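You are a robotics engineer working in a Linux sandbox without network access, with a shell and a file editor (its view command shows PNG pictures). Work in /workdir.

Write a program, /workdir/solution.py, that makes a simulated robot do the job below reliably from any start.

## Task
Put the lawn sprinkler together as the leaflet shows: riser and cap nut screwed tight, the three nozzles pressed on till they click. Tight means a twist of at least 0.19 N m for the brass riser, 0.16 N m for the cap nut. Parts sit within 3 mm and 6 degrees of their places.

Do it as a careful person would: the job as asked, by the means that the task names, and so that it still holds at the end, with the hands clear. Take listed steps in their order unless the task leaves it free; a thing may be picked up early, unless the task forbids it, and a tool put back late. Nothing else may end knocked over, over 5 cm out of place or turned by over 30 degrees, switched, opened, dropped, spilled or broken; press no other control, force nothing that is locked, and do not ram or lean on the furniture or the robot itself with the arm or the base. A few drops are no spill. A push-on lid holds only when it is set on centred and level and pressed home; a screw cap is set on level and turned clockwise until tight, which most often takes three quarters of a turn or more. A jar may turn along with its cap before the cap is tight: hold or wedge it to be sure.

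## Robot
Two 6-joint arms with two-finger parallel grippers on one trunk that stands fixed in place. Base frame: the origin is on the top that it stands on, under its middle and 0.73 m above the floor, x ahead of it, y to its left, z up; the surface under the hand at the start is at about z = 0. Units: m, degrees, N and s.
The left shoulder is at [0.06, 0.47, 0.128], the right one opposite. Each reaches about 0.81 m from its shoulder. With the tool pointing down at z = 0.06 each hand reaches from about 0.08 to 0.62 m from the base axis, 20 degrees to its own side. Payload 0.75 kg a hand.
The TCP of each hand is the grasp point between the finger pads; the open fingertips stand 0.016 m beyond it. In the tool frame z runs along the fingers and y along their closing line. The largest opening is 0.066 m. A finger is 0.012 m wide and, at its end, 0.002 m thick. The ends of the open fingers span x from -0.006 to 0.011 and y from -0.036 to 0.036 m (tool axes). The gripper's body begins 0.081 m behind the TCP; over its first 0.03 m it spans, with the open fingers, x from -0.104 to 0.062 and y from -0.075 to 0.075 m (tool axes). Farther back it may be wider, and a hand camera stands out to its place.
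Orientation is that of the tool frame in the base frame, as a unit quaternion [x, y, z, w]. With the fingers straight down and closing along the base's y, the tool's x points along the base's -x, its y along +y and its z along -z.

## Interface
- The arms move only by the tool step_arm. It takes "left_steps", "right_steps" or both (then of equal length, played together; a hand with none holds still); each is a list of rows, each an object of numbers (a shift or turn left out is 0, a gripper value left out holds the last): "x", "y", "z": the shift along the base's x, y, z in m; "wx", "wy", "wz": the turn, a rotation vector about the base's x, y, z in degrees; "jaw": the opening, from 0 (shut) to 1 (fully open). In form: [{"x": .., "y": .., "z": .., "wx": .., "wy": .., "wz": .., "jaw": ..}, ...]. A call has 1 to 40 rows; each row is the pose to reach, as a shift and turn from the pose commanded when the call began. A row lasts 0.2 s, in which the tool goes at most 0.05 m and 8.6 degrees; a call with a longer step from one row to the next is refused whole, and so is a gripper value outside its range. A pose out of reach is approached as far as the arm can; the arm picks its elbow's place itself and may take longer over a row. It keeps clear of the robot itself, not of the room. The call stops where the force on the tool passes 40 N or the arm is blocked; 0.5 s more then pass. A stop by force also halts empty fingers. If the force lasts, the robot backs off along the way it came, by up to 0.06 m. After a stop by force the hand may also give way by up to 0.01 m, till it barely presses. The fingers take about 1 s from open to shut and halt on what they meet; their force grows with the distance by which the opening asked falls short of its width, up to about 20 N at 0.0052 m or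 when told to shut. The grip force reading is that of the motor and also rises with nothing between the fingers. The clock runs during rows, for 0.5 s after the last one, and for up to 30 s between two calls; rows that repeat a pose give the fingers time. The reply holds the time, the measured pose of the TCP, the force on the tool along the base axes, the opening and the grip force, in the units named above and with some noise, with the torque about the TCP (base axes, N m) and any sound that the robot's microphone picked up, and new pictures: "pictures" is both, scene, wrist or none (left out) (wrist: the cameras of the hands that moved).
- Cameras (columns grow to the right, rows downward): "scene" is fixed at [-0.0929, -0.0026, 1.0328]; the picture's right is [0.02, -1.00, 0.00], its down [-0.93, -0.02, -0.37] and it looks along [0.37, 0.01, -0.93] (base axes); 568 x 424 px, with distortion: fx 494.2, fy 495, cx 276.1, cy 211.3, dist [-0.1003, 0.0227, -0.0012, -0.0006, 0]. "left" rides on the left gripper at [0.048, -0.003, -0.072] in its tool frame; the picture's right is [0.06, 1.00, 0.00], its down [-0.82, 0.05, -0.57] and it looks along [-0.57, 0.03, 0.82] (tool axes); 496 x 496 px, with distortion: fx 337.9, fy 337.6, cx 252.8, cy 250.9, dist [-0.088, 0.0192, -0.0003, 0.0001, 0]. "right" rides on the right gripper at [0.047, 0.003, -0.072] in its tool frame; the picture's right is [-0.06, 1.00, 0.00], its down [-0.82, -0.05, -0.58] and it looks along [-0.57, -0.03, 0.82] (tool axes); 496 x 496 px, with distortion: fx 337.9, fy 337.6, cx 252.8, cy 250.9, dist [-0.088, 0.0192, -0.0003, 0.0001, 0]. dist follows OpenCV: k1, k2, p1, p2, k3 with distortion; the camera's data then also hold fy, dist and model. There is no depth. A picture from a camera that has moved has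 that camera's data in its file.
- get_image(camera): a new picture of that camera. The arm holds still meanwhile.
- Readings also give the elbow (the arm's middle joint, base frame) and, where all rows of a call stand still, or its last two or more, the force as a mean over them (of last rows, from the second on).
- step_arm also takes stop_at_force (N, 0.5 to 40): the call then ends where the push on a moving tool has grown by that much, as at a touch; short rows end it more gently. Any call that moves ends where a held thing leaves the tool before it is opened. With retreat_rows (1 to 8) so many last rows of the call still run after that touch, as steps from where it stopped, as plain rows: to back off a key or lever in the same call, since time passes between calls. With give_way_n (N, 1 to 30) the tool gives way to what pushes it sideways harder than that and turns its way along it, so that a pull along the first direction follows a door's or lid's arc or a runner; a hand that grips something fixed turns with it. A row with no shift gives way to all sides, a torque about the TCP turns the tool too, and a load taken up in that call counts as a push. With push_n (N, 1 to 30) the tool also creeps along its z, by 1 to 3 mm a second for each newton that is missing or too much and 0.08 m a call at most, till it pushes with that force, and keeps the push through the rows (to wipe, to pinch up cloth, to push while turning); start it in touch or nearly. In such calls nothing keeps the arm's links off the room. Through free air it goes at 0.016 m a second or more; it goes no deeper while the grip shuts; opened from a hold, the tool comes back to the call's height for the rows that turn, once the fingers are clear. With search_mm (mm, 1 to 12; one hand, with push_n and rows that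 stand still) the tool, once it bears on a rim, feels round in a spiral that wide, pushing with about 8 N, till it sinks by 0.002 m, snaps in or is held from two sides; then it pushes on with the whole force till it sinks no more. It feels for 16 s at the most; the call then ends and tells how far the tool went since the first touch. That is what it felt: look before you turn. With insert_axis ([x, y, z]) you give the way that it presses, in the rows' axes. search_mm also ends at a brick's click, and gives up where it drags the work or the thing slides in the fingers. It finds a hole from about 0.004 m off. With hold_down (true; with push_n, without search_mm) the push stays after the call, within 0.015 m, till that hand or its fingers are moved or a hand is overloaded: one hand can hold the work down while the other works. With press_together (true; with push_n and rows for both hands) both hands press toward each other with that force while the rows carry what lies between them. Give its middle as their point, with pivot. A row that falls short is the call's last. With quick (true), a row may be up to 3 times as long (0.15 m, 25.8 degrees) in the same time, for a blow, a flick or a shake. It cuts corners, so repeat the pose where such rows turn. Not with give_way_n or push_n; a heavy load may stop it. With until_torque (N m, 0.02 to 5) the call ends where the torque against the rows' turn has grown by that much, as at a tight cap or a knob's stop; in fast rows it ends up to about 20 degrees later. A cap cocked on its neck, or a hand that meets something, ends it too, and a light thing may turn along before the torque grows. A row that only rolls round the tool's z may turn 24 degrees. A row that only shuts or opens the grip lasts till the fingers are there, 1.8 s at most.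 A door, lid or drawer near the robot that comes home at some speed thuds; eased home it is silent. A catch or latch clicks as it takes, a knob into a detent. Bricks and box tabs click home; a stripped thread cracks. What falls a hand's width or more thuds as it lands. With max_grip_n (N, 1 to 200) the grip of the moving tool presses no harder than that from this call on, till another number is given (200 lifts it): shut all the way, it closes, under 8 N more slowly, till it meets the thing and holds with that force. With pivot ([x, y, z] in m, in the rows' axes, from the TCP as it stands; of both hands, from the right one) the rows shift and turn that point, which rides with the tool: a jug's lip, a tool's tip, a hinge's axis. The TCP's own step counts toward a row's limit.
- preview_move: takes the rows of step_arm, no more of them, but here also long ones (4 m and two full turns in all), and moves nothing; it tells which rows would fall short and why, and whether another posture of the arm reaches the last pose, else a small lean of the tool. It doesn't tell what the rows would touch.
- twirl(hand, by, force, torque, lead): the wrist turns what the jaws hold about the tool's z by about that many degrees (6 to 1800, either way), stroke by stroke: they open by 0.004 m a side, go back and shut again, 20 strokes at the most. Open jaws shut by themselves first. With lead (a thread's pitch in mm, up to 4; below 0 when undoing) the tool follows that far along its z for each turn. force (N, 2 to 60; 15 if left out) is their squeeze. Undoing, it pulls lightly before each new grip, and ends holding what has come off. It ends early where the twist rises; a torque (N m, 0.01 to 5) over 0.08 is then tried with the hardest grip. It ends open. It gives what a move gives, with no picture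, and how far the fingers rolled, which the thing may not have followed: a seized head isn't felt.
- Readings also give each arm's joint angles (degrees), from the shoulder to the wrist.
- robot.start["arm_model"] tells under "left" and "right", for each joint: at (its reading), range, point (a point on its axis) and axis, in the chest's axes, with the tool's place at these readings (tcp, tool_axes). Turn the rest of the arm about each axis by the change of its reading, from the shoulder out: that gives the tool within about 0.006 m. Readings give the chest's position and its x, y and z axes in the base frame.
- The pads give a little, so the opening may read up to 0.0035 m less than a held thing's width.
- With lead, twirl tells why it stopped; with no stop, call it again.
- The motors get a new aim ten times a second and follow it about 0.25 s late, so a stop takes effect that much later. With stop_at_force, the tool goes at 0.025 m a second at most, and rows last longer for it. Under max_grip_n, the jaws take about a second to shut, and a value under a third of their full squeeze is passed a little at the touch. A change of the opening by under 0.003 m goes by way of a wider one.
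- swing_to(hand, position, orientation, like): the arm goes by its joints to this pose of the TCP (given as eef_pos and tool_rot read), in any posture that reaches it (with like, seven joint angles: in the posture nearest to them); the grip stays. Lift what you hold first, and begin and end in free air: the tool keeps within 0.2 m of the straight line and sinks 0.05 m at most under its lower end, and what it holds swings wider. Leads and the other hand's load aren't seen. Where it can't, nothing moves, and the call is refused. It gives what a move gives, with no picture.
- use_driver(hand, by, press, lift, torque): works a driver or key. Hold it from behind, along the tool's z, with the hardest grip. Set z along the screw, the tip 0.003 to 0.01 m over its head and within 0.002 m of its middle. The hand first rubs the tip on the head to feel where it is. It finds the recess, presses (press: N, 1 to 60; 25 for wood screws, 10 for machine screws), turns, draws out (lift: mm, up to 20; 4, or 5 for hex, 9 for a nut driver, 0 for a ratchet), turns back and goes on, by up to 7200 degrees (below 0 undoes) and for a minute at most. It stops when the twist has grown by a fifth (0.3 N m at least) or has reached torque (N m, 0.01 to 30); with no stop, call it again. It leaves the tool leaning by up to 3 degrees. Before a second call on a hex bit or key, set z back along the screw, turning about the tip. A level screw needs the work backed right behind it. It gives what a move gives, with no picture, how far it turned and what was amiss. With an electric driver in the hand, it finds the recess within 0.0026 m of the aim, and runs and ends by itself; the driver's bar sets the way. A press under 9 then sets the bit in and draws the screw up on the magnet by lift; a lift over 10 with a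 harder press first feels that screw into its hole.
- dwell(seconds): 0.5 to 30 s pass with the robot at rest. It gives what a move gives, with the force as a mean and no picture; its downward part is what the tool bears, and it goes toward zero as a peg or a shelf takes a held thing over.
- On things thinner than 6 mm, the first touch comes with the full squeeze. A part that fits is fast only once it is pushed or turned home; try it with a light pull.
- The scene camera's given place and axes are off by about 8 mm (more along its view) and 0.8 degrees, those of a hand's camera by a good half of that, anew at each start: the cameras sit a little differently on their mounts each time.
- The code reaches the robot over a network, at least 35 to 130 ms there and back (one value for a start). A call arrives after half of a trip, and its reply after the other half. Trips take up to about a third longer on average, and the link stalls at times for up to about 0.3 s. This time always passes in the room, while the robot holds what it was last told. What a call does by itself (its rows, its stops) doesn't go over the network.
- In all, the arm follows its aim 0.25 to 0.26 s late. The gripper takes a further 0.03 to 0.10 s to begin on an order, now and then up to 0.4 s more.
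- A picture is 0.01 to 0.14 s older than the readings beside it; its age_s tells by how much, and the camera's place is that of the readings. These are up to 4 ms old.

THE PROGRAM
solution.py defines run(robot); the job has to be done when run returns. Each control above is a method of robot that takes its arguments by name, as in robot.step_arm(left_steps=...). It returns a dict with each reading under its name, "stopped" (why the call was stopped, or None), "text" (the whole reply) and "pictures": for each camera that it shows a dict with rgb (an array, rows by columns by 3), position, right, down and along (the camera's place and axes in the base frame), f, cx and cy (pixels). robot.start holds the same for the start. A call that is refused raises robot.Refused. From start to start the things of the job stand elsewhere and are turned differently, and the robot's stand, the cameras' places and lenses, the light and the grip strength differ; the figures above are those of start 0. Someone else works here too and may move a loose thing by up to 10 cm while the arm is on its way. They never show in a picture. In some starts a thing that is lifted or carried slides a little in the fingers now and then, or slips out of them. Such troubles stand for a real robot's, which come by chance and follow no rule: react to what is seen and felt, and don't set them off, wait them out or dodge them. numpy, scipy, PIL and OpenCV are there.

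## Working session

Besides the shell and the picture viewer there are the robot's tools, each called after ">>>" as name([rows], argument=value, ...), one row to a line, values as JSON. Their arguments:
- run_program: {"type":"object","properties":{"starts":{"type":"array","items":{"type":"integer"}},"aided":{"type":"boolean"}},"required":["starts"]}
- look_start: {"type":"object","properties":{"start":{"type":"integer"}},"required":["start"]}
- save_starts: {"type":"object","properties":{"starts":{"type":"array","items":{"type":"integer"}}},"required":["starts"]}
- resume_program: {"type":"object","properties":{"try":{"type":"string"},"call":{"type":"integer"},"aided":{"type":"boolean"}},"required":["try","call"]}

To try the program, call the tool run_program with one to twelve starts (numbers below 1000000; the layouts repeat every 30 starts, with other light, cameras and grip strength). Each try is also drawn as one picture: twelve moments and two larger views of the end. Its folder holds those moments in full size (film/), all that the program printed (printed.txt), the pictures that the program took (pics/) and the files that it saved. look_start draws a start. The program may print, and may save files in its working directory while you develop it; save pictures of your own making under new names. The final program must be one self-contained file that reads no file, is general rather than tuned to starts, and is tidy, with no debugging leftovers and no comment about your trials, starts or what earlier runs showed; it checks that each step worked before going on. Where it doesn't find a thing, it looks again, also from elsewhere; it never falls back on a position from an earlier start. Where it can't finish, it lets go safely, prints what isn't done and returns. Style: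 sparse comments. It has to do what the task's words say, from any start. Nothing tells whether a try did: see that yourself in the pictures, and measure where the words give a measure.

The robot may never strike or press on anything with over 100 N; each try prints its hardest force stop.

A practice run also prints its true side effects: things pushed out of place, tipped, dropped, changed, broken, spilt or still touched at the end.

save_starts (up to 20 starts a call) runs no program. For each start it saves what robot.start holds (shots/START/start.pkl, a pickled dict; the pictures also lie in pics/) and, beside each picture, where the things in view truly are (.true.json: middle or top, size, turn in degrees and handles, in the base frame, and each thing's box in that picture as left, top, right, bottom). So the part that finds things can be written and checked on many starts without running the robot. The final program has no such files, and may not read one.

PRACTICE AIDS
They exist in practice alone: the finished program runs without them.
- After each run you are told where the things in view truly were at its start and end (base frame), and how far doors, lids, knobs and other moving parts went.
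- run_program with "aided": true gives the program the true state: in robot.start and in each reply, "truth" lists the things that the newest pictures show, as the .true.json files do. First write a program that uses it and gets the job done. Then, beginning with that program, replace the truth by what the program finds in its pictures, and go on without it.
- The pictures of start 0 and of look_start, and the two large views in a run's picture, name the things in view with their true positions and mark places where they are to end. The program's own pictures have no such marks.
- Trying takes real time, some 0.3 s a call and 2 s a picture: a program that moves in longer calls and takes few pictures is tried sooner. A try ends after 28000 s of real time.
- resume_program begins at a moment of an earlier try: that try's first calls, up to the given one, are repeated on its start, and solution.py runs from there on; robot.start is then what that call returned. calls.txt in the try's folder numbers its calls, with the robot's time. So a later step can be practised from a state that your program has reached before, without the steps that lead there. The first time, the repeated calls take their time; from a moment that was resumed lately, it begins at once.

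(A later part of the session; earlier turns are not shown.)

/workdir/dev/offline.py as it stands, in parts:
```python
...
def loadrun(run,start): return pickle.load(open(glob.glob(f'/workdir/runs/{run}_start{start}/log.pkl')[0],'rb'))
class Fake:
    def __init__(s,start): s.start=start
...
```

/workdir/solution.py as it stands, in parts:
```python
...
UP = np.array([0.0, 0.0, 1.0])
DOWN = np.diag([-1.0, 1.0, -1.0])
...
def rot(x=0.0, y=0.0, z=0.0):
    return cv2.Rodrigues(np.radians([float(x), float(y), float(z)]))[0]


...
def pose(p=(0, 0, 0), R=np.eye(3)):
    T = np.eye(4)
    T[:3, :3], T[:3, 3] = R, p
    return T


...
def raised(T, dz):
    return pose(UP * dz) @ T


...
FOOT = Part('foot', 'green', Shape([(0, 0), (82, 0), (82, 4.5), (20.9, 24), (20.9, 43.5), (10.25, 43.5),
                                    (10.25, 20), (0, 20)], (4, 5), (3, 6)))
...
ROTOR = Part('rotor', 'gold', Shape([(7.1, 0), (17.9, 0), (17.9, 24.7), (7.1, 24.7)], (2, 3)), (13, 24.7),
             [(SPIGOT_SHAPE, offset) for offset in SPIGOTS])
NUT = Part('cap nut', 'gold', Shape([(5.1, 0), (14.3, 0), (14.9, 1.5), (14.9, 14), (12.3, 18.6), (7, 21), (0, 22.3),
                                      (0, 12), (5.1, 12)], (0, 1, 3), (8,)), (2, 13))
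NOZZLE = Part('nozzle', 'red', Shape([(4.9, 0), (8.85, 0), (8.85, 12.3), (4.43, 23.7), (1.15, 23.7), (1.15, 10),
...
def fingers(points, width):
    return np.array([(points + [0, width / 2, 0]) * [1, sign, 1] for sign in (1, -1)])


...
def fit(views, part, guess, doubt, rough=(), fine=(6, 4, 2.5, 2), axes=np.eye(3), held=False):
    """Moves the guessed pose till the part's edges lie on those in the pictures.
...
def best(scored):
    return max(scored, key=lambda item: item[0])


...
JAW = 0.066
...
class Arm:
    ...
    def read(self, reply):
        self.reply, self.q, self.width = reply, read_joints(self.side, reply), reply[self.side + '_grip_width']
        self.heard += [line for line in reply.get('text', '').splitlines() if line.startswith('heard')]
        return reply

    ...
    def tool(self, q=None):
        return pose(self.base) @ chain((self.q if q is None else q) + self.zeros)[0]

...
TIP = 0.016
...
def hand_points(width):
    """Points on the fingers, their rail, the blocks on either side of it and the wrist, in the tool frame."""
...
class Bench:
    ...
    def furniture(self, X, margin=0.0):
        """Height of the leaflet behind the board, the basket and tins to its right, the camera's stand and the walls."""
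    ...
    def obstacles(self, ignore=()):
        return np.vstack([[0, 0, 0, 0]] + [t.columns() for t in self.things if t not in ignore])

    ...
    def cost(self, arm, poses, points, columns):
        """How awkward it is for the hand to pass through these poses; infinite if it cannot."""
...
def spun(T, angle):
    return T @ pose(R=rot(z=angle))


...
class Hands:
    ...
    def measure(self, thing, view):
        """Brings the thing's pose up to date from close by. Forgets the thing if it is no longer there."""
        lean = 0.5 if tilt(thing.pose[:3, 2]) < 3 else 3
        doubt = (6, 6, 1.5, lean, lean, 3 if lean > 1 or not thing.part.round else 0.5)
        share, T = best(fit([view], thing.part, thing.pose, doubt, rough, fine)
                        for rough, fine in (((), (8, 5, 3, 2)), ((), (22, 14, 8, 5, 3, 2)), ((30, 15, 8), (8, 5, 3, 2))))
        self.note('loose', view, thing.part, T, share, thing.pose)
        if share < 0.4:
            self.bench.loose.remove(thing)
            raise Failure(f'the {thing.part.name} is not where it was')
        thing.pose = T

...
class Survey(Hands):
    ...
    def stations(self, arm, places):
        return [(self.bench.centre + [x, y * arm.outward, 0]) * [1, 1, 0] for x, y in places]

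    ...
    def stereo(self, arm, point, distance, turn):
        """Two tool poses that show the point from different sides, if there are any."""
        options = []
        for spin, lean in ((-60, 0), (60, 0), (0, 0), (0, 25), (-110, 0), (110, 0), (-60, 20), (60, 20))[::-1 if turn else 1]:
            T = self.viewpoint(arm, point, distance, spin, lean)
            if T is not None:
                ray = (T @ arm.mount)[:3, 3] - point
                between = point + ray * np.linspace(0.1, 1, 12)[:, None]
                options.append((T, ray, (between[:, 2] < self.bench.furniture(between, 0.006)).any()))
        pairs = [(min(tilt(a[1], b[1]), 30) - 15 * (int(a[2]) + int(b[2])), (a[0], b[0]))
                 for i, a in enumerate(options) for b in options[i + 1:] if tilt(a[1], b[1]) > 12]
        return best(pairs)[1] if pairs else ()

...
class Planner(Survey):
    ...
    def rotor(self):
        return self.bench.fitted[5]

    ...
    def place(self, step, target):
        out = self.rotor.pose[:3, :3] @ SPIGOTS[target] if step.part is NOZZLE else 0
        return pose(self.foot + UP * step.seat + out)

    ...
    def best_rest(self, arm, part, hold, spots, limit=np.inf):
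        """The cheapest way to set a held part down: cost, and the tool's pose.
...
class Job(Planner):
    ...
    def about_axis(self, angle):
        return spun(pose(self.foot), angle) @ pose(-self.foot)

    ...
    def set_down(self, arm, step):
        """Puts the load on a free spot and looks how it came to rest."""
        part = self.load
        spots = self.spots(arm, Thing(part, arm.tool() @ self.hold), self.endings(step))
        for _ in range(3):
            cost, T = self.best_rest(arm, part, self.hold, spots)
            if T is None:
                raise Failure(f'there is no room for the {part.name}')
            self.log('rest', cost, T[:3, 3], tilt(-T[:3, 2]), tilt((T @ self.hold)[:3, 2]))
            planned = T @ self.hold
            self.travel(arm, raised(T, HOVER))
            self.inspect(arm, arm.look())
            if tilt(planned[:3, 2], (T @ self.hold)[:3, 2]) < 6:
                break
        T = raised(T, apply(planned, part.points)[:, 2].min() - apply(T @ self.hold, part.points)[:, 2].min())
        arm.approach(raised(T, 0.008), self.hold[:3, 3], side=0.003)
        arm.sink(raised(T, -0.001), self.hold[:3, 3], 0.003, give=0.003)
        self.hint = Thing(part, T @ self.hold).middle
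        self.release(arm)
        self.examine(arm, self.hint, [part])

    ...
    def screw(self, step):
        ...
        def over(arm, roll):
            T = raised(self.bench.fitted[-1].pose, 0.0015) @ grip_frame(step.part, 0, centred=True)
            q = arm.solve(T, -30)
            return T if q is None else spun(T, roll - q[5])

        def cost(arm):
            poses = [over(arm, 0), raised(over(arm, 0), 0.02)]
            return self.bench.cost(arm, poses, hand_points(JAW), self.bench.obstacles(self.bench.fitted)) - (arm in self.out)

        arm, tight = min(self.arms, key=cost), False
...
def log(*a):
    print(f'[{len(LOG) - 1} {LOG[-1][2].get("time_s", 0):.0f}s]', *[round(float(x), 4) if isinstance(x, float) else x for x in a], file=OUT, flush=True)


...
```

```bash
cd /workdir; cat > dev/final.py <<'EOF'
import glob,re,ast,collections
text='\n\n'.join(open(f).read().strip('\n')+'\n' for f in sorted(glob.glob('/workdir/src/[1-8]*.py')))
lines=[l for l in text.split('\n') if not l.strip().startswith(('self.log(','self.note(','self.trace(','job.checkpoint('))]
text='\n'.join(lines); open('/workdir/solution.py','w').write(text)
tree=ast.parse(text)
print(len(lines),'lines; longest',max(map(len,lines)),'; over 120:',sum(len(l)>120 for l in lines))
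loads=collections.Counter(n.id for n in ast.walk(tree) if isinstance(n,ast.Name) and isinstance(n.ctx,ast.Load))
attrs=collections.Counter(n.attr for n in ast.walk(tree) if isinstance(n,ast.Attribute) and isinstance(n.ctx,ast.Load))
for n in ast.walk(tree):
    if isinstance(n,ast.FunctionDef):
        if not loads[n.name] and not attrs[n.name] and n.name not in('run','__init__'): print('unused def',n.name)
        used={m.id for m in ast.walk(n) if isinstance(m,ast.Name) and isinstance(m.ctx,ast.Load)}
        made={m.id for m in ast.walk(n) if isinstance(m,ast.Name) and isinstance(m.ctx,ast.Store)}|{a.arg for a in n.args.args}
        if made-used-{'_','self'}: print('unused in',n.name,made-used-{'_','self'})
    if isinstance(n,ast.Attribute) and isinstance(n.ctx,ast.Store) and not attrs[n.attr]: print('unused attr',n.attr)
for n in tree.body:
    if isinstance(n,ast.Assign):
        for t in n.targets:
            if isinstance(t,ast.Name) and not loads[t.id]: print('unused const',t.id)
for w in ('truth','open(','pickle','.log(','.note(','trace','checkpoint'):
    for l in lines:
        if w in l and 'np.log(' not in l: print('LEFT',l)
EOF
python3 dev/final.py; grep -n "#" solution.py | cut -c1-150; awk 'length>120 {print FILENAME":"FNR": "length}' src/*.py | wc -l;  awk 'length>120' solution.py
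```

```text
1707 lines; longest 130 ; over 120: 20
unused in overview {'share'}
unused in set_down {'cost'}
23:# ---------------------------------------------------------------- geometry
76:# ---------------------------------------------------------------- kinematics
131:# ---------------------------------------------------------------- the parts
233:# ---------------------------------------------------------------- pictures
237:# One finger as its camera sees it, in the tool frame, with y counted from its inner face.
495:    # The nut's side mirrors the bench, which makes it look tilted.
523:# ---------------------------------------------------------------- the arms
526:# Likely size of the errors: joint zeros, camera shift, camera turn, shoulder shift.
752:# ---------------------------------------------------------------- the bench
902:# ---------------------------------------------------------------- handling
1045:# ---------------------------------------------------------------- finding things
1047:# Places to look at, in two rounds: ahead of the foot, and from it towards the arm that looks.
1212:# ---------------------------------------------------------------- planning
1365:# ---------------------------------------------------------------- the job
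21
        self.slices = np.array([np.vstack(pair) + offset for s, offset in self.pieces for pair in zip(s.rings, s.rings[1:])])
                                            (4.82, 76.7), (3.92, 79), (0, 79), (0, 20), (22, 20)], (2, 3, 4, 7), (1, 10)),
            brighter = cv2.morphologyEx(light, cv2.MORPH_TOPHAT, cv2.getStructuringElement(cv2.MORPH_ELLIPSE, (size, size)))
            score = np.minimum((brighter - np.maximum(0.07, 0.35 * nearby - 0.04)) / 0.08, (0.34 - np.hypot(r - g, g - b)) / 0.08)
            self.sag = self.sag + learning * (self.lag - np.where(moved, heading * band, np.clip(self.lag, -band, band)))
        between = [pose(T[:3, 3] + step[:3] * f, rot(*step[3:] * f) @ T[:3, :3]) for f in np.arange(1, count + 1) / count]
    """Fits the arms' errors to sightings of the level foot and of the fingers. Returns the foot's place and the misfit."""
        """Height of the leaflet behind the board, the basket and tins to its right, the camera's stand and the walls."""
    return pose(UP * level, rot(y=-lean) @ DOWN) @ pose([0 if centred else -0.0045 if steep else -0.0035, 0, depth - TIP])
                        for rough, fine in (((), (8, 5, 3, 2)), ((), (22, 14, 8, 5, 3, 2)), ((30, 15, 8), (8, 5, 3, 2))))
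                share, T = best([(share, T), fit([view], FOOT, level, (8, 8, 1, 0.15, 0.15, 1), (24, 12), (6, 3, 2, 2))])
        for spin, lean in ((-60, 0), (60, 0), (0, 0), (0, 25), (-110, 0), (110, 0), (-60, 20), (60, 20))[::-1 if turn else 1]:
                    likeness = {part: 1 - abs(np.log(size / part.width / 1.05)) / 0.55 for part in kinds if part.colour == colour}
                    if (max(likeness.values()) > 0 and long < 2.6 * short and -0.05 < point[0] < self.bench.centre[0] + 0.28
        rounds = [(arm, self.stations(arm, places), turn) for turn, places in enumerate(STATIONS) for arm in self.arms[::-1]]
            rounds.insert(0, (min(self.arms, key=lambda arm: norm(arm.base - hint) - 0.1 * (arm in self.out)), [hint], 0))
            share, T = best(fit([view], ROTOR, spun(self.rotor.pose, angle), (0.7, 0.7, 0.5, 0.3, 0.3, 4), fine=(8, 5, 3, 2))
            guesses = [self.about_axis(angle) @ T for T in guesses[::1 if part.round else 2] for angle in (0, 3, -3, 6, -6)]
        start, columns = raised(arm.tool(), self.place(step, target)[2, 3] - T[2, 3]), self.bench.obstacles(self.bench.fitted)
            return self.bench.cost(arm, poses, hand_points(JAW), self.bench.obstacles(self.bench.fitted)) - (arm in self.out)
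```

```bash
cd /workdir; python3 - <<'EOF'
def sub(p,a,b):
    p='src/'+p+'.py'; s=open(p).read(); assert s.count(a)==1,(p,a); open(p,'w').write(s.replace(a,b))
sub('20_shapes','''np.array([np.vstack(pair) + offset for s, offset in self.pieces for pair in zip(s.rings, s.rings[1:])])''','''np.array([np.vstack(pair) + offset for s, offset in self.pieces
                                for pair in zip(s.rings, s.rings[1:])])''')
sub('20_shapes','''                                            (4.82, 76.7), (3.92, 79), (0, 79), (0, 20), (22, 20)], (2, 3, 4, 7), (1, 10)),
             (3, 24))''','''                                           (4.82, 76.7), (3.92, 79), (0, 79), (0, 20), (22, 20)],
                                          (2, 3, 4, 7), (1, 10)), (3, 24))''')
sub('20_shapes','''                                      (0, 12), (5.1, 12)]''','''                                     (0, 12), (5.1, 12)]''')
sub('30_vision','''            brighter = cv2.morphologyEx(light, cv2.MORPH_TOPHAT, cv2.getStructuringElement(cv2.MORPH_ELLIPSE, (size, size)))
''','''            disc = cv2.getStructuringElement(cv2.MORPH_ELLIPSE, (size, size))
            brighter = cv2.morphologyEx(light, cv2.MORPH_TOPHAT, disc)
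''')
sub('30_vision','''np.minimum((brighter - np.maximum(0.07, 0.35 * nearby - 0.04)) / 0.08, (0.34 - np.hypot(r - g, g - b)) / 0.08)''','''np.minimum(brighter - np.maximum(0.07, 0.35 * nearby - 0.04), 0.34 - np.hypot(r - g, g - b)) / 0.08''')
sub('40_arm','''            self.sag = self.sag + learning * (self.lag - np.where(moved, heading * band, np.clip(self.lag, -band, band)))
''','''            by_friction = np.where(moved, heading * band, np.clip(self.lag, -band, band))
            self.sag = self.sag + learning * (self.lag - by_friction)
''')
sub('40_arm','''        between = [pose(T[:3, 3] + step[:3] * f, rot(*step[3:] * f) @ T[:3, :3]) for f in np.arange(1, count + 1) / count]
''','''        between = [pose(T[:3, 3] + step[:3] * f, rot(*step[3:] * f) @ T[:3, :3])
                   for f in np.arange(1, count + 1) / count]
''')
sub('40_arm',"sightings of the level foot and of the fingers. Returns the foot's place and the misfit.","sightings of the level foot and the fingers. Returns the foot's place and misfit.")
sub('50_bench',"Height of the leaflet behind the board, the basket and tins to its right, the camera's stand and the walls.","Heights to keep over round the board: the leaflet, basket and tins, the camera's stand and the walls.")
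sub('50_bench','''    return pose(UP * level, rot(y=-lean) @ DOWN) @ pose([0 if centred else -0.0045 if steep else -0.0035, 0, depth - TIP])
''','''    aside = 0 if centred else -0.0045 if steep else -0.0035
    return pose(UP * level, rot(y=-lean) @ DOWN) @ pose([aside, 0, depth - TIP])
''')
sub('60_hands','''        share, T = best(fit([view], thing.part, thing.pose, doubt, rough, fine)
                        for rough, fine in (((), (8, 5, 3, 2)), ((), (22, 14, 8, 5, 3, 2)), ((30, 15, 8), (8, 5, 3, 2))))
''','''        searches = ((), (8, 5, 3, 2)), ((), (22, 14, 8, 5, 3, 2)), ((30, 15, 8), (8, 5, 3, 2))
        share, T = best(fit([view], thing.part, thing.pose, doubt, rough, fine) for rough, fine in searches)
''')
sub('70_survey','''                share, T = best([(share, T), fit([view], FOOT, level, (8, 8, 1, 0.15, 0.15, 1), (24, 12), (6, 3, 2, 2))])
''','''                wider = fit([view], FOOT, level, (8, 8, 1, 0.15, 0.15, 1), (24, 12), (6, 3, 2, 2))
                share, T = best([(share, T), wider])
''')
sub('70_survey','''        options = []
        for spin, lean in ((-60, 0), (60, 0), (0, 0), (0, 25), (-110, 0), (110, 0), (-60, 20), (60, 20))[::-1 if turn else 1]:
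''','''        options, angles = [], [(-60, 0), (60, 0), (0, 0), (0, 25), (-110, 0), (110, 0), (-60, 20), (60, 20)]
        for spin, lean in angles[::-1 if turn else 1]:
''')
sub('70_survey','''                    likeness = {part: 1 - abs(np.log(size / part.width / 1.05)) / 0.55 for part in kinds if part.colour == colour}
                    if (max(likeness.values()) > 0 and long < 2.6 * short and -0.05 < point[0] < self.bench.centre[0] + 0.28
                            and norm(point - view.eye) < 0.6 and self.bench.furniture(point, -0.012) < 0.07):
''','''                    likeness = {part: 1 - abs(np.log(size / part.width / 1.05)) / 0.55
                                for part in kinds if part.colour == colour}
                    on_bench = (-0.05 < point[0] < self.bench.centre[0] + 0.28 and norm(point - view.eye) < 0.6
                                and self.bench.furniture(point, -0.012) < 0.07)
                    if on_bench and max(likeness.values()) > 0 and long < 2.6 * short:
''')
sub('70_survey','''        rounds = [(arm, self.stations(arm, places), turn) for turn, places in enumerate(STATIONS) for arm in self.arms[::-1]]
        if hint is not None:
            rounds.insert(0, (min(self.arms, key=lambda arm: norm(arm.base - hint) - 0.1 * (arm in self.out)), [hint], 0))
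''','''        rounds = [(arm, self.stations(arm, places), turn)
                  for turn, places in enumerate(STATIONS) for arm in self.arms[::-1]]
        if hint is not None:
            nearest = min(self.arms, key=lambda arm: norm(arm.base - hint) - 0.1 * (arm in self.out))
            rounds.insert(0, (nearest, [hint], 0))
''')
sub('80_job','''            share, T = best(fit([view], ROTOR, spun(self.rotor.pose, angle), (0.7, 0.7, 0.5, 0.3, 0.3, 4), fine=(8, 5, 3, 2))
                            for angle in range(-60, 60, 4))
            self.note('rotor', view, ROTOR, T, share, self.rotor.pose)
''','''            T = best(fit([view], ROTOR, spun(self.rotor.pose, angle), (0.7, 0.7, 0.5, 0.3, 0.3, 4), fine=(8, 5, 3, 2))
                     for angle in range(-60, 60, 4))[1]
            self.note('rotor', view, ROTOR, T, 0, self.rotor.pose)
''')
sub('80_job','''            guesses = [self.about_axis(angle) @ T for T in guesses[::1 if part.round else 2] for angle in (0, 3, -3, 6, -6)]
''','''            guesses = [self.about_axis(angle) @ T
                       for T in guesses[::1 if part.round else 2] for angle in (0, 3, -3, 6, -6)]
''')
sub('80_job','''        start, columns = raised(arm.tool(), self.place(step, target)[2, 3] - T[2, 3]), self.bench.obstacles(self.bench.fitted)
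''','''        start = raised(arm.tool(), self.place(step, target)[2, 3] - T[2, 3])
        columns = self.bench.obstacles(self.bench.fitted)
''')
sub('80_job','''            poses = [over(arm, 0), raised(over(arm, 0), 0.02)]
            return self.bench.cost(arm, poses, hand_points(JAW), self.bench.obstacles(self.bench.fitted)) - (arm in self.out)
''','''            poses, columns = [over(arm, 0), raised(over(arm, 0), 0.02)], self.bench.obstacles(self.bench.fitted)
            return self.bench.cost(arm, poses, hand_points(JAW), columns) - (arm in self.out)
''')
sub('80_job','''            cost, T = self.best_rest(arm, part, self.hold, spots)
''','''            T = self.best_rest(arm, part, self.hold, spots)[1]
''')
sub('80_job',"self.log('rest', cost, T[:3, 3]","self.log('rest', T[:3, 3]")
EOF
python3 dev/final.py; awk 'length>120' solution.py; python3 -m py_compile solution.py; python3 dev/drytest.py 4 2>&1 | tail -2; cp solution.py /tmp/final_v1.py
```

```text
1719 lines; longest 120 ; over 120: 0
                              ^^^^^^^^^^^^^
AttributeError: 'Fake' object has no attribute 'Refused'
```

>>> run_program(starts=[1002,1003,1004,1005,1006,1007,1008,1009,1010,1011,1012,1013], aided=false)

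```text
start 1002: the program ran to its end; ended at 1066 s after 773 calls; force stops 0; side effects: none; picture: runs/030_start1002/film.png
truly, at the start (base frame, m): grit screen middle [0.246, -0.093, 0.026], turned -117.0 degrees; three-arm rotor middle [0.333, 0.265, 0.024], turned -100.0 degrees; brass riser middle [0.383, -0.13, 0.052], turned 18.0 degrees; cap nut middle [0.47, -0.298, 0.023], turned 40.0 degrees; arm nozzle middle [0.255, -0.235, 0.024], turned -92.0 degrees; arm nozzle middle [0.286, -0.314, 0.024], turned 172.0 degrees; arm nozzle middle [0.318, -0.17, 0.024], turned 146.0 degrees; sprinkler foot middle [0.384, 0.03, 0.034], turned -90.0 degrees; grey work board middle [0.365, 0.03, 0.006], turned -90.0 degrees; leaflet middle [0.63, 0.06, 0.133], turned -90.0 degrees; washing basket middle [0.325, -0.53, 0.043], turned -90.0 degrees; blue t-shirt middle [0.333, -0.553, 0.048], its own corners (two of the hem, then the upper outer ends) [[0.427, -0.544, 0.008], [0.323, -0.572, 0.006], [0.414, -0.424, 0.016], [0.402, -0.612, 0.005]], the middle of its top edge [0.223, -0.52, 0.009], 12% lying open
truly, at the end (base frame, m): bearing bush middle [0.362, 0.032, 0.08], turned 61.0 degrees; three-arm rotor middle [0.371, 0.021, 0.098], turned -103.0 degrees; brass riser middle [0.362, 0.032, 0.083], turned 23.0 degrees; cap nut middle [0.362, 0.032, 0.123], turned 64.0 degrees; arm nozzle middle [0.441, 0.031, 0.111], turned 176.0 degrees; arm nozzle middle [0.323, 0.102, 0.111], turned 134.0 degrees; arm nozzle middle [0.32, -0.036, 0.112], turned 179.0 degrees; blue t-shirt middle [0.333, -0.553, 0.048], its own corners (two of the hem, then the upper outer ends) [[0.427, -0.544, 0.008], [0.323, -0.572, 0.006], [0.414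, -0.424, 0.016], [0.402, -0.612, 0.005]], the middle of its top edge [0.223, -0.52, 0.009], 12% lying open; washing basket middle [0.325, -0.53, 0.043], turned -90.0 degrees; hand cleaner tin middle [0.66, -0.51, 0.05], turned -90.0 degrees; grinding paste tin middle [0.63, -0.62, 0.024], turned -90.0 degrees
The brass riser holds against 0.36 N m.
The cap nut holds against 0.32 N m.
Setback with the nozzle: the nozzle would not go on
The sprinkler is assembled.

start 1003: the program ran to its end; ended at 1018 s after 687 calls; force stops 0; side effects: none; picture: runs/030_start1003/film.png
truly, at the start (base frame, m): grit screen middle [0.208, -0.219, 0.014], turned -148.0 degrees; bearing bush middle [0.385, -0.322, 0.018], turned -90.0 degrees; three-arm rotor middle [0.306, 0.18, 0.024], turned -34.0 degrees; brass riser middle [0.126, -0.048, 0.018], turned -167.0 degrees; cap nut middle [0.471, -0.3, 0.023], turned 7.0 degrees; arm nozzle middle [0.412, -0.245, 0.024], turned 103.0 degrees; arm nozzle middle [0.469, -0.223, 0.024], turned -61.0 degrees; arm nozzle middle [0.471, -0.38, 0.012], turned 115.0 degrees; sprinkler foot middle [0.384, -0.02, 0.034], turned -90.0 degrees; grey work board middle [0.365, -0.02, 0.006], turned -90.0 degrees; leaflet middle [0.623, 0.05, 0.133], turned -91.0 degrees
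truly, at the end (base frame, m): bearing bush middle [0.363, -0.021, 0.08], turned -51.0 degrees; three-arm rotor middle [0.368, -0.007, 0.098], turned 16.0 degrees; brass riser middle [0.363, -0.021, 0.083], turned 2.0 degrees; cap nut middle [0.363, -0.021, 0.123], turned 123.0 degrees; arm nozzle middle [0.321, -0.089, 0.111], turned 130.0 degrees; arm nozzle middle [0.326, 0.049, 0.111], turned -49.0 degrees; arm nozzle middle [0.443, -0.024, 0.111], turned 65.0 degrees; blue t-shirt middle [0.333, -0.603, 0.048], its own corners (two of the hem, then the upper outer ends) [[0.427, -0.595, 0.008], [0.322, -0.623, 0.006], [0.413, -0.474, 0.016], [0.402, -0.663, 0.005]], the middle of its top edge [0.223, -0.571, 0.009], 12% lying open; washing basket middle [0.325, -0.581, 0.043], turned -90.0 degrees; blue tray middle [0.295, 0.79, 0.018], turned -90.0 degrees; hand cleaner tin middle [0.66, -0.56, 0.05], turned -90.0 degrees; grease tin middle [0.67, -0.44, 0.031], turned -90.0 degrees
The brass riser holds against 0.39 N m.
The cap nut holds against 0.25 N m.
The sprinkler is assembled.

start 1004: the program ran to its end; ended at 1128 s after 696 calls; force stops 0; side effects: none; picture: runs/030_start1004/film.png
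truly, at the start (base frame, m): grit screen middle [0.383, -0.243, 0.014], turned 64.0 degrees; bearing bush middle [0.192, -0.239, 0.006], turned -74.0 degrees; three-arm rotor middle [0.37, 0.422, 0.024], turned -78.0 degrees; brass riser middle [0.294, -0.198, 0.052], turned -113.0 degrees; cap nut middle [0.436, -0.127, 0.023], turned 52.0 degrees; arm nozzle middle [0.182, -0.096, 0.012], turned 128.0 degrees; arm nozzle middle [0.386, -0.009, 0.024], turned 165.0 degrees; arm nozzle middle [0.21, 0.054, 0.012], turned 53.0 degrees; sprinkler foot middle [0.384, 0.13, 0.034], turned -90.0 degrees; grey work board middle [0.365, 0.13, 0.006], turned -90.0 degrees; leaflet middle [0.615, 0.13, 0.133], turned -90.0 degrees; washing basket middle [0.325, -0.43, 0.043], turned -90.0 degrees
truly, at the end (base frame, m): three-arm rotor middle [0.374, 0.12, 0.098], turned -104.0 degrees; brass riser middle [0.364, 0.131, 0.083], turned -127.0 degrees; cap nut middle [0.364, 0.131, 0.123], turned 58.0 degrees; arm nozzle middle [0.443, 0.129, 0.112], turned 107.0 degrees; arm nozzle middle [0.326, 0.202, 0.111], turned 141.0 degrees; arm nozzle middle [0.322, 0.063, 0.111], turned 10.0 degrees; blue t-shirt middle [0.333, -0.452, 0.048], its own corners (two of the hem, then the upper outer ends) [[0.427, -0.444, 0.008], [0.323, -0.471, 0.006], [0.414, -0.323, 0.016], [0.402, -0.512, 0.005]], the middle of its top edge [0.223, -0.42, 0.009], 12% lying open; washing basket middle [0.325, -0.43, 0.043], turned -90.0 degrees; grinding paste tin middle [0.63, -0.52, 0.024], turned -90.0 degrees; sprinkler foot middle [0.383, 0.131, 0.034], turned -90.0 degrees; hand cleaner tin middle [0.66, -0.41, 0.05], turned -90.0 degrees; grey work board middle [0.365, 0.13, 0.006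], turned -90.0 degrees
Setback with the grit screen: the grit screen is not where it was
The brass riser holds against 0.36 N m.
The cap nut holds against 0.32 N m.
The sprinkler is assembled.

start 1005: the program ran to its end; ended at 1026 s after 709 calls; force stops 0; side effects: none; picture: runs/030_start1005/film.png
truly, at the start (base frame, m): grit screen middle [0.24, 0.163, 0.026], turned 59.0 degrees; bearing bush middle [0.381, -0.248, 0.006], turned -107.0 degrees; three-arm rotor middle [0.392, 0.351, 0.024], turned 104.0 degrees; brass riser middle [0.422, -0.076, 0.052], turned 97.0 degrees; cap nut middle [0.31, -0.128, 0.023], turned -56.0 degrees; arm nozzle middle [0.371, -0.2, 0.024], turned 48.0 degrees; arm nozzle middle [0.198, 0.077, 0.012], turned -115.0 degrees; arm nozzle middle [0.253, -0.032, 0.024], turned 49.0 degrees; sprinkler foot middle [0.384, 0.13, 0.034], turned -90.0 degrees; grey work board middle [0.365, 0.13, 0.006], turned -90.0 degrees; leaflet middle [0.628, 0.106, 0.133], turned -90.0 degrees
truly, at the end (base frame, m): three-arm rotor middle [0.369, 0.145, 0.098], turned 19.0 degrees; brass riser middle [0.365, 0.13, 0.083], turned 98.0 degrees; cap nut middle [0.365, 0.13, 0.123], turned -34.0 degrees; arm nozzle middle [0.445, 0.132, 0.111], turned 40.0 degrees; arm nozzle middle [0.326, 0.061, 0.111], turned -160.0 degrees; arm nozzle middle [0.324, 0.199, 0.111], turned 70.0 degrees; blue t-shirt middle [0.333, -0.452, 0.048], its own corners (two of the hem, then the upper outer ends) [[0.427, -0.444, 0.008], [0.323, -0.471, 0.006], [0.414, -0.323, 0.016], [0.402, -0.512, 0.005]], the middle of its top edge [0.223, -0.42, 0.009], 12% lying open; washing basket middle [0.325, -0.43, 0.043],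 turned -90.0 degrees; grinding paste tin middle [0.63, -0.52, 0.024], turned -90.0 degrees; sprinkler foot middle [0.384, 0.13, 0.034], turned -90.0 degrees; hand cleaner tin middle [0.66, -0.41, 0.05], turned -90.0 degrees; grey work board middle [0.365, 0.13, 0.006], turned -90.0 degrees
Setback with the brass riser: the brass riser has shifted in the fingers
The brass riser holds against 0.33 N m.
Setback with the rotor: the arm was stopped in row 9 (left hand): the held thing left the tool; the commanded pose is now the measured one
The cap nut holds against 0.30 N m.
The sprinkler is assembled.

start 1006: the program ran to its end; ended at 878 s after 575 calls; force stops 0; side effects: none; picture: runs/030_start1006/film.png
truly, at the start (base frame, m): grit screen middle [0.305, -0.239, 0.026], turned 127.0 degrees; bearing bush middle [0.35, -0.449, 0.006], turned -6.0 degrees; three-arm rotor middle [0.365, 0.189, 0.024], turned 152.0 degrees; brass riser middle [0.534, -0.352, 0.04], turned -152.0 degrees; cap nut middle [0.384, -0.21, 0.023], turned 162.0 degrees; arm nozzle middle [0.408, -0.409, 0.024], turned 0.0 degrees; arm nozzle middle [0.445, -0.335, 0.024], turned 110.0 degrees; arm nozzle middle [0.252, -0.167, 0.024], turned -62.0 degrees; sprinkler foot middle [0.384, -0.07, 0.034], turned -90.0 degrees; grey work board middle [0.365, -0.07, 0.006], turned -90.0 degrees; leaflet middle [0.619, -0.069, 0.133], turned -91.0 degrees
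truly, at the end (base frame, m): bearing bush middle [0.362, -0.073, 0.08], turned 124.0 degrees; three-arm rotor middle [0.347, -0.076, 0.098], turned 139.0 degrees; brass riser middle [0.362, -0.073, 0.083], turned -112.0 degrees; cap nut middle [0.362, -0.073, 0.123], turned 178.0 degrees; arm nozzle middle [0.441, -0.071, 0.111], turned 5.0 degrees; arm nozzle middle [0.323, -0.142, 0.111], turned 111.0 degrees; arm nozzle middle [0.32, -0.004, 0.111], turned -55.0 degrees; blue t-shirt middle [0.334, -0.652, 0.048], its own corners (two of the hem, then the upper outer ends) [[0.427, -0.644, 0.008], [0.323, -0.671, 0.006], [0.414, -0.523, 0.016], [0.403, -0.712, 0.005]], the middle of its top edge [0.223, -0.62, 0.009], 12% lying open; washing basket middle [0.325, -0.63, 0.043], turned -90.0 degrees; grease tin middle [0.67, -0.49, 0.031], turned -90.0 degrees; hand cleaner tin middle [0.66, -0.61, 0.05], turned -90.0 degrees
The brass riser holds against 0.41 N m.
Setback with the rotor: the arm was stopped in row 8 (left hand): the held thing left the tool; the commanded pose is now the measured one
The cap nut holds against 0.33 N m.
The sprinkler is assembled.

start 1007: the program ran to its end; ended at 820 s after 574 calls; force stops 0; side effects: none; picture: runs/030_start1007/film.png
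truly, at the start (base frame, m): grit screen middle [0.352, -0.267, 0.026], turned 161.0 degrees; bearing bush middle [0.226, -0.167, 0.018], turned -125.0 degrees; three-arm rotor middle [0.248, 0.192, 0.024], turned 84.0 degrees; brass riser middle [0.476, -0.322, 0.052], turned 5.0 degrees; cap nut middle [0.239, -0.039, 0.023], turned -6.0 degrees; arm nozzle middle [0.493, -0.269, 0.024], turned -111.0 degrees; arm nozzle middle [0.242, -0.368, 0.024], turned 80.0 degrees; arm nozzle middle [0.307, -0.244, 0.024], turned -101.0 degrees; sprinkler foot middle [0.384, -0.02, 0.034], turned -90.0 degrees; grey work board middle [0.365, -0.02, 0.006], turned -90.0 degrees; leaflet middle [0.615, -0.02, 0.133], turned -90.0 degrees; washing basket middle [0.325, -0.58, 0.043], turned -90.0 degrees; blue t-shirt middle [0.333, -0.602, 0.048], its own corners (two of the hem, then the upper outer ends) [[0.427, -0.594, 0.008], [0.323, -0.621, 0.006], [0.414, -0.473, 0.016], [0.403, -0.662, 0.005]], the middle of its top edge [0.223, -0.57, 0.009], 12% lying open
truly, at the end (base frame, m): bearing bush middle [0.365, -0.02, 0.08], turned -133.0 degrees; three-arm rotor middle [0.35, -0.023, 0.098], turned 137.0 degrees; brass riser middle [0.365, -0.02, 0.083], turned 0.0 degrees; cap nut middle [0.365, -0.02, 0.123], turned -9.0 degrees; arm nozzle middle [0.444, -0.02, 0.111], turned -62.0 degrees; arm nozzle middle [0.325, 0.049, 0.111], turned -167.0 degrees; arm nozzle middle [0.324, -0.088, 0.111], turned -78.0 degrees; blue t-shirt middle [0.333, -0.602, 0.048], its own corners (two of the hem, then the upper outer ends) [[0.427, -0.594, 0.008], [0.323, -0.621, 0.006], [0.414, -0.473, 0.016], [0.403, -0.662, 0.005]], the middle of its top edge [0.223, -0.57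, 0.009], 12% lying open; washing basket middle [0.325, -0.58, 0.043], turned -90.0 degrees; hand cleaner tin middle [0.66, -0.56, 0.05], turned -90.0 degrees
The brass riser holds against 0.33 N m.
The cap nut holds against 0.31 N m.
The sprinkler is assembled.

start 1008: the program ran to its end; ended at 761 s after 529 calls; force stops 0; side effects: none; picture: runs/030_start1008/film.png
truly, at the start (base frame, m): grit screen middle [0.207, -0.226, 0.014], turned 87.0 degrees; bearing bush middle [0.57, -0.359, 0.006], turned -59.0 degrees; three-arm rotor middle [0.362, 0.224, 0.024], turned -151.0 degrees; brass riser middle [0.459, -0.371, 0.052], turned 177.0 degrees; cap nut middle [0.457, -0.22, 0.023], turned -179.0 degrees; arm nozzle middle [0.243, -0.374, 0.024], turned -43.0 degrees; arm nozzle middle [0.485, -0.294, 0.024], turned 8.0 degrees; arm nozzle middle [0.199, -0.115, 0.012], turned -36.0 degrees; sprinkler foot middle [0.384, -0.07, 0.034], turned -90.0 degrees; grey work board middle [0.365, -0.07, 0.006], turned -90.0 degrees; leaflet middle [0.622, -0.086, 0.133], turned -92.0 degrees
truly, at the end (base frame, m): bearing bush middle [0.365, -0.069, 0.08], turned -66.0 degrees; three-arm rotor middle [0.351, -0.072, 0.098], turned 137.0 degrees; brass riser middle [0.365, -0.069, 0.083], turned -133.0 degrees; cap nut middle [0.365, -0.069, 0.123], turned 173.0 degrees; arm nozzle middle [0.325, -0.138, 0.111], turned -32.0 degrees; arm nozzle middle [0.445, -0.07, 0.111], turned 35.0 degrees; arm nozzle middle [0.326, 0.0, 0.111], turned 17.0 degrees; blue t-shirt middle [0.334, -0.652, 0.048], its own corners (two of the hem, then the upper outer ends) [[0.427, -0.644, 0.008], [0.323, -0.671, 0.006], [0.414, -0.523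, 0.016], [0.403, -0.712, 0.005]], the middle of its top edge [0.223, -0.62, 0.009], 12% lying open; washing basket middle [0.325, -0.63, 0.043], turned -90.0 degrees; grease tin middle [0.67, -0.49, 0.031], turned -90.0 degrees; hand cleaner tin middle [0.66, -0.61, 0.05], turned -90.0 degrees
The brass riser holds against 0.37 N m.
The cap nut holds against 0.31 N m.
The sprinkler is assembled.

start 1009: the program ran to its end; ended at 972 s after 725 calls; force stops 0; side effects: none; picture: runs/030_start1009/film.png
truly, at the start (base frame, m): grit screen middle [0.44, -0.29, 0.014], turned -180.0 degrees; bearing bush middle [0.289, -0.1, 0.018], turned -109.0 degrees; three-arm rotor middle [0.316, 0.373, 0.024], turned -82.0 degrees; brass riser middle [0.194, -0.128, 0.045], turned 162.0 degrees; cap nut middle [0.44, -0.079, 0.023], turned 118.0 degrees; arm nozzle middle [0.414, -0.179, 0.024], turned -112.0 degrees; arm nozzle middle [0.362, -0.207, 0.024], turned 111.0 degrees; arm nozzle middle [0.539, -0.155, 0.012], turned 75.0 degrees; sprinkler foot middle [0.384, 0.08, 0.034], turned -90.0 degrees; grey work board middle [0.365, 0.08, 0.006], turned -90.0 degrees; leaflet middle [0.615, 0.08, 0.133], turned -90.0 degrees; washing basket middle [0.325, -0.48, 0.043], turned -90.0 degrees; blue t-shirt middle [0.333, -0.503, 0.048], its own corners (two of the hem, then the upper outer ends) [[0.427, -0.494, 0.008], [0.323, -0.522, 0.006], [0.414, -0.374, 0.016], [0.402, -0.562, 0.005]], the middle of its top edge [0.223, -0.47, 0.009], 12% lying open
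truly, at the end (base frame, m): bearing bush middle [0.362, 0.083, 0.08], turned -82.0 degrees; three-arm rotor middle [0.373, 0.072, 0.098], turned -102.0 degrees; brass riser middle [0.362, 0.083, 0.083], turned -173.0 degrees; cap nut middle [0.362, 0.083, 0.123], turned 127.0 degrees; arm nozzle middle [0.322, 0.152, 0.111], turned -110.0 degrees; arm nozzle middle [0.323, 0.014, 0.111], turned 178.0 degrees; arm nozzle middle [0.442, 0.083, 0.111], turned 48.0 degrees; blue t-shirt middle [0.333, -0.503, 0.048], its own corners (two of the hem, then the upper outer ends) [[0.427, -0.494, 0.008], [0.323, -0.522, 0.006], [0.414, -0.374, 0.016], [0.402, -0.562, 0.005]], the middle of its top edge [0.223, -0.47, 0.009], 12% lying open; washing basket middle [0.325, -0.48, 0.043], turned -90.0 degrees; hand cleaner tin middle [0.66, -0.46, 0.05], turned -90.0 degrees; grinding paste tin middle [0.63, -0.57, 0.024], turned -90.0 degrees
The brass riser holds against 0.35 N m.
The cap nut holds against 0.26 N m.
The sprinkler is assembled.

start 1010: the program ran to its end; ended at 957 s after 646 calls; force stops 0; side effects: none; picture: runs/030_start1010/film.png
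truly, at the start (base frame, m): grit screen middle [0.518, -0.135, 0.014], turned -54.0 degrees; bearing bush middle [0.474, -0.204, 0.018], turned 119.0 degrees; three-arm rotor middle [0.353, 0.331, 0.024], turned -38.0 degrees; brass riser middle [0.366, -0.041, 0.052], turned -175.0 degrees; cap nut middle [0.249, 0.047, 0.023], turned -81.0 degrees; arm nozzle middle [0.19, -0.076, 0.012], turned -53.0 degrees; arm nozzle middle [0.204, -0.204, 0.012], turned -95.0 degrees; arm nozzle middle [0.335, -0.256, 0.009], turned 18.0 degrees; sprinkler foot middle [0.384, 0.13, 0.034], turned -90.0 degrees; grey work board middle [0.365, 0.13, 0.006], turned -90.0 degrees; leaflet middle [0.618, 0.135, 0.133], turned -90.0 degrees; washing basket middle [0.325, -0.43, 0.043], turned -90.0 degrees; blue t-shirt middle [0.333, -0.452, 0.048], its own corners (two of the hem, then the upper outer ends) [[0.427, -0.444, 0.008], [0.323, -0.471, 0.006], [0.414, -0.323, 0.016], [0.402, -0.512, 0.005]], the middle of its top edge [0.223, -0.42, 0.009], 12% lying open; grease tin middle [0.67, -0.29, 0.031], turned -90.0 degrees
truly, at the end (base frame, m): three-arm rotor middle [0.374, 0.119, 0.098], turned -106.0 degrees; brass riser middle [0.365, 0.131, 0.083], turned -155.0 degrees; cap nut middle [0.365, 0.131, 0.123], turned -96.0 degrees; arm nozzle middle [0.329, 0.202, 0.111], turned -64.0 degrees; arm nozzle middle [0.321, 0.065, 0.111], turned -53.0 degrees; arm nozzle middle [0.444, 0.126, 0.111], turned -98.0 degrees; blue t-shirt middle [0.333, -0.452, 0.048], its own corners (two of the hem, then the upper outer ends) [[0.427, -0.444, 0.008], [0.323, -0.471, 0.006], [0.414, -0.323, 0.016], [0.402, -0.512, 0.005]], the middle of its top edge [0.223, -0.42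, 0.009], 12% lying open; washing basket middle [0.325, -0.43, 0.043], turned -90.0 degrees; grinding paste tin middle [0.63, -0.52, 0.024], turned -90.0 degrees; sprinkler foot middle [0.384, 0.13, 0.034], turned -90.0 degrees; hand cleaner tin middle [0.66, -0.41, 0.05], turned -90.0 degrees; grey work board middle [0.365, 0.13, 0.006], turned -90.0 degrees
The brass riser holds against 0.37 N m.
The cap nut holds against 0.32 N m.
The sprinkler is assembled.

start 1011: the program ran to its end; ended at 859 s after 586 calls; force stops 0; side effects: none; picture: runs/030_start1011/film.png
truly, at the start (base frame, m): grit screen middle [0.353, -0.096, 0.026], turned 1.0 degrees; bearing bush middle [0.477, -0.123, 0.018], turned 101.0 degrees; three-arm rotor middle [0.33, 0.243, 0.024], turned 21.0 degrees; brass riser middle [0.423, -0.164, 0.052], turned 91.0 degrees; cap nut middle [0.247, -0.099, 0.023], turned 127.0 degrees; arm nozzle middle [0.445, -0.286, 0.024], turned 33.0 degrees; arm nozzle middle [0.309, -0.283, 0.024], turned 175.0 degrees; arm nozzle middle [0.207, 0.001, 0.012], turned 98.0 degrees; sprinkler foot middle [0.384, 0.03, 0.034], turned -90.0 degrees; grey work board middle [0.365, 0.03, 0.006], turned -90.0 degrees; leaflet middle [0.615, 0.03, 0.133], turned -90.0 degrees; washing basket middle [0.325, -0.53, 0.043], turned -90.0 degrees; blue t-shirt middle [0.333, -0.553, 0.048], its own corners (two of the hem, then the upper outer ends) [[0.427, -0.544, 0.008], [0.323, -0.572, 0.006], [0.414, -0.424, 0.016], [0.402, -0.612, 0.005]], the middle of its top edge [0.223, -0.52, 0.009], 12% lying open; grease tin middle [0.67, -0.39, 0.031], turned -90.0 degrees
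truly, at the end (base frame, m): bearing bush middle [0.363, 0.029, 0.08], turned 126.0 degrees; three-arm rotor middle [0.367, 0.043, 0.098], turned 19.0 degrees; brass riser middle [0.364, 0.029, 0.083], turned 102.0 degrees; cap nut middle [0.364, 0.029, 0.123], turned 147.0 degrees; arm nozzle middle [0.324, -0.04, 0.111], turned 65.0 degrees; arm nozzle middle [0.442, 0.03, 0.111], turned -60.0 degrees; arm nozzle middle [0.322, 0.097, 0.111], turned 35.0 degrees; blue t-shirt middle [0.333, -0.553, 0.048], its own corners (two of the hem, then the upper outer ends) [[0.427, -0.544, 0.008], [0.323, -0.572, 0.006], [0.414, -0.424, 0.016], [0.402, -0.612, 0.005]], the middle of its top edge [0.223, -0.52, 0.009], 12% lying open; washing basket middle [0.325, -0.53, 0.043], turned -90.0 degrees; hand cleaner tin middle [0.66, -0.51, 0.05], turned -90.0 degrees; grinding paste tin middle [0.63, -0.62, 0.024], turned -90.0 degrees; grease tin middle [0.67, -0.39, 0.031], turned -90.0 degrees
The brass riser holds against 0.34 N m.
The cap nut holds against 0.33 N m.
The sprinkler is assembled.

start 1012: the program ran to its end; ended at 950 s after 612 calls; force stops 0; side effects: none; picture: runs/030_start1012/film.png
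truly, at the start (base frame, m): grit screen middle [0.38, -0.235, 0.026], turned 20.0 degrees; bearing bush middle [0.241, -0.059, 0.018], turned -122.0 degrees; three-arm rotor middle [0.328, 0.349, 0.024], turned 75.0 degrees; brass riser middle [0.31, -0.222, 0.052], turned 161.0 degrees; cap nut middle [0.235, -0.314, 0.023], turned -157.0 degrees; arm nozzle middle [0.194, -0.245, 0.012], turned -112.0 degrees; arm nozzle middle [0.397, -0.158, 0.024], turned -47.0 degrees; arm nozzle middle [0.24, -0.195, 0.024], turned -110.0 degrees; sprinkler foot middle [0.384, 0.03, 0.034], turned -90.0 degrees; grey work board middle [0.365, 0.03, 0.006], turned -90.0 degrees; leaflet middle [0.622, 0.021, 0.133], turned -91.0 degrees; washing basket middle [0.325, -0.53, 0.043], turned -90.0 degrees; blue t-shirt middle [0.333, -0.553, 0.048], its own corners (two of the hem, then the upper outer ends) [[0.427, -0.544, 0.008], [0.323, -0.572, 0.006], [0.414, -0.424, 0.016], [0.402, -0.612, 0.005]], the middle of its top edge [0.223, -0.52, 0.009], 12% lying open
truly, at the end (base frame, m): bearing bush middle [0.363, 0.033, 0.08], turned -115.0 degrees; three-arm rotor middle [0.367, 0.047, 0.098], turned 18.0 degrees; brass riser middle [0.363, 0.033, 0.083], turned -172.0 degrees; cap nut middle [0.363, 0.033, 0.123], turned -153.0 degrees; arm nozzle middle [0.323, 0.102, 0.111], turned -109.0 degrees; arm nozzle middle [0.323, -0.036, 0.111], turned -30.0 degrees; arm nozzle middle [0.443, 0.033, 0.111], turned -79.0 degrees; blue t-shirt middle [0.333, -0.553, 0.048], its own corners (two of the hem, then the upper outer ends) [[0.427, -0.544, 0.008], [0.323, -0.572, 0.006], [0.414, -0.424, 0.016], [0.402, -0.612, 0.005]], the middle of its top edge [0.223,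 -0.52, 0.009], 12% lying open; washing basket middle [0.325, -0.53, 0.043], turned -90.0 degrees; hand cleaner tin middle [0.66, -0.51, 0.05], turned -90.0 degrees; grinding paste tin middle [0.63, -0.62, 0.024], turned -90.0 degrees
The brass riser holds against 0.37 N m.
Setback with the cap nut: the cap nut has shifted in the fingers
Setback with the cap nut: the cap nut is not where it was
The cap nut holds against 0.32 N m.
The sprinkler is assembled.

start 1013: the program ran to its end; ended at 978 s after 716 calls; force stops 0; side effects: none; picture: runs/030_start1013/film.png
truly, at the start (base frame, m): grit screen middle [0.245, -0.057, 0.026], turned 142.0 degrees; bearing bush middle [0.112, -0.101, 0.006], turned 139.0 degrees; three-arm rotor middle [0.275, 0.244, 0.024], turned 162.0 degrees; brass riser middle [0.323, -0.159, 0.052], turned -66.0 degrees; cap nut middle [0.486, -0.387, 0.015], turned 162.0 degrees; arm nozzle middle [0.261, -0.2, 0.024], turned -142.0 degrees; arm nozzle middle [0.306, -0.305, 0.024], turned -171.0 degrees; arm nozzle middle [0.187, -0.1, 0.009], turned 104.0 degrees; sprinkler foot middle [0.384, 0.03, 0.034], turned -90.0 degrees; grey work board middle [0.365, 0.03, 0.006], turned -90.0 degrees; leaflet middle [0.627, 0.062, 0.133], turned -89.0 degrees; washing basket middle [0.325, -0.53, 0.043], turned -90.0 degrees; blue t-shirt middle [0.333, -0.553, 0.048], its own corners (two of the hem, then the upper outer ends) [[0.427, -0.544, 0.008], [0.323, -0.572, 0.006], [0.414, -0.424, 0.016], [0.402, -0.612, 0.005]], the middle of its top edge [0.223, -0.52, 0.009], 12% lying open; grease tin middle [0.67, -0.39, 0.031], turned -90.0 degrees
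truly, at the end (base frame, m): bearing bush middle [0.364, 0.032, 0.08], turned 174.0 degrees; three-arm rotor middle [0.35, 0.029, 0.098], turned 137.0 degrees; brass riser middle [0.364, 0.032, 0.083], turned -57.0 degrees; cap nut middle [0.364, 0.032, 0.123], turned -137.0 degrees; arm nozzle middle [0.444, 0.03, 0.111], turned -157.0 degrees; arm nozzle middle [0.323, -0.037, 0.111], turned -151.0 degrees; arm nozzle middle [0.326, 0.101, 0.111], turned 120.0 degrees; blue t-shirt middle [0.333, -0.553, 0.048], its own corners (two of the hem, then the upper outer ends) [[0.427, -0.544, 0.008], [0.323, -0.572, 0.006], [0.414, -0.424, 0.016], [0.402, -0.612, 0.005]], the middle of its top edge [0.223, -0.52, 0.009], 12% lying open; washing basket middle [0.325, -0.53, 0.043], turned -90.0 degrees; hand cleaner tin middle [0.66, -0.51, 0.05], turned -90.0 degrees; grinding paste tin middle [0.63, -0.62, 0.024], turned -90.0 degrees
The brass riser holds against 0.37 N m.
The cap nut holds against 0.32 N m.
The sprinkler is assembled.
```

```bash
cd /workdir; cmp solution.py /tmp/final_v1.py && echo same; ls runs/030_start1003 runs/030_start1003/film; head -3 runs/030_start1003/calls.txt | cut -c1-250; sed -i 's/^class Fake:/class Fake:\n    Refused=RuntimeError/' dev/offline.py; grep -n "class Fake" -A3 dev/*.py | head -12
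for d in runs/029_start*; do echo -n "${d:14} "; grep "twist" $d/out.txt | awk '{printf "%.2f ", $4}' | cut -c1-230; echo; done
```

```text
same
runs/030_start1003:
calls.txt
film
film.png
pics
printed.txt
solution.py

runs/030_start1003/film:
00_0s.png
01_43s.png
02_71s.png
03_125s.png
04_159s.png
05_236s.png
06_304s.png
07_436s.png
08_541s.png
09_770s.png
10_902s.png
11_1018s.png
1 0.8 s swing_to
2 3.2 s step_arm
3 4.1 s swing_to
dev/offline.py:6:class Fake:
dev/offline.py-7-    Refused=RuntimeError
dev/offline.py-8-    def __init__(s,start): s.start=start
dev/offline.py-9-def replay_views(L,arms=None):
400 -0.15 -0.04 0.20 0.36 -0.20 -0.00 0.19 0.23 0.25 0.25 0.28 0.30 0.32 

411 -0.17 0.02 0.25 0.20 0.32 0.25 0.34 -0.20 -0.05 0.17 0.21 0.24 0.24 0.26 0.29 0.28 0.32 

412 -0.14 0.08 0.22 0.26 0.26 0.31 0.31 0.35 -0.13 0.20 0.28 0.30 0.32 

413 -0.11 0.04 0.24 0.27 0.29 0.32 0.32 0.37 -0.21 -0.00 0.22 0.32 

414 -0.31 -0.12 0.07 0.28 0.32 0.39 -0.22 0.00 0.19 0.21 0.23 0.27 0.23 0.28 0.27 0.29 0.32 

415 -0.31 -0.07 0.17 0.31 0.34 -0.03 0.15 0.29 0.33 

416 -0.15 0.07 0.27 0.33 -0.02 0.14 0.28 0.31 

417 -0.22 -0.00 0.21 0.25 0.26 0.27 0.31 0.34 -0.19 -0.02 0.21 0.20 0.22 0.25 0.24 0.26 0.26 0.24 0.19 0.16 0.12 0.11 0.05 -0.05 -0.32 -0.12 0.14 0.25 0.32 

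418 -0.26 -0.07 0.15 0.23 0.28 0.29 0.33 0.34 -0.19 0.01 0.23 0.24 0.25 0.24 0.19 0.17 0.16 0.15 0.10 0.05 0.04 0.06 0.13 0.21 -0.24 -0.03 0.22 0.37 

419 -0.30 -0.04 0.10 0.26 0.34 -0.22 0.00 0.18 0.23 0.30 0.26 0.34 

420 -0.11 0.16 0.34 -0.13 0.07 0.31 

421 -0.24 -0.00 0.24 0.29 0.29 0.31 0.31 0.34 -0.00 0.17 0.29 0.29 0.31 
```

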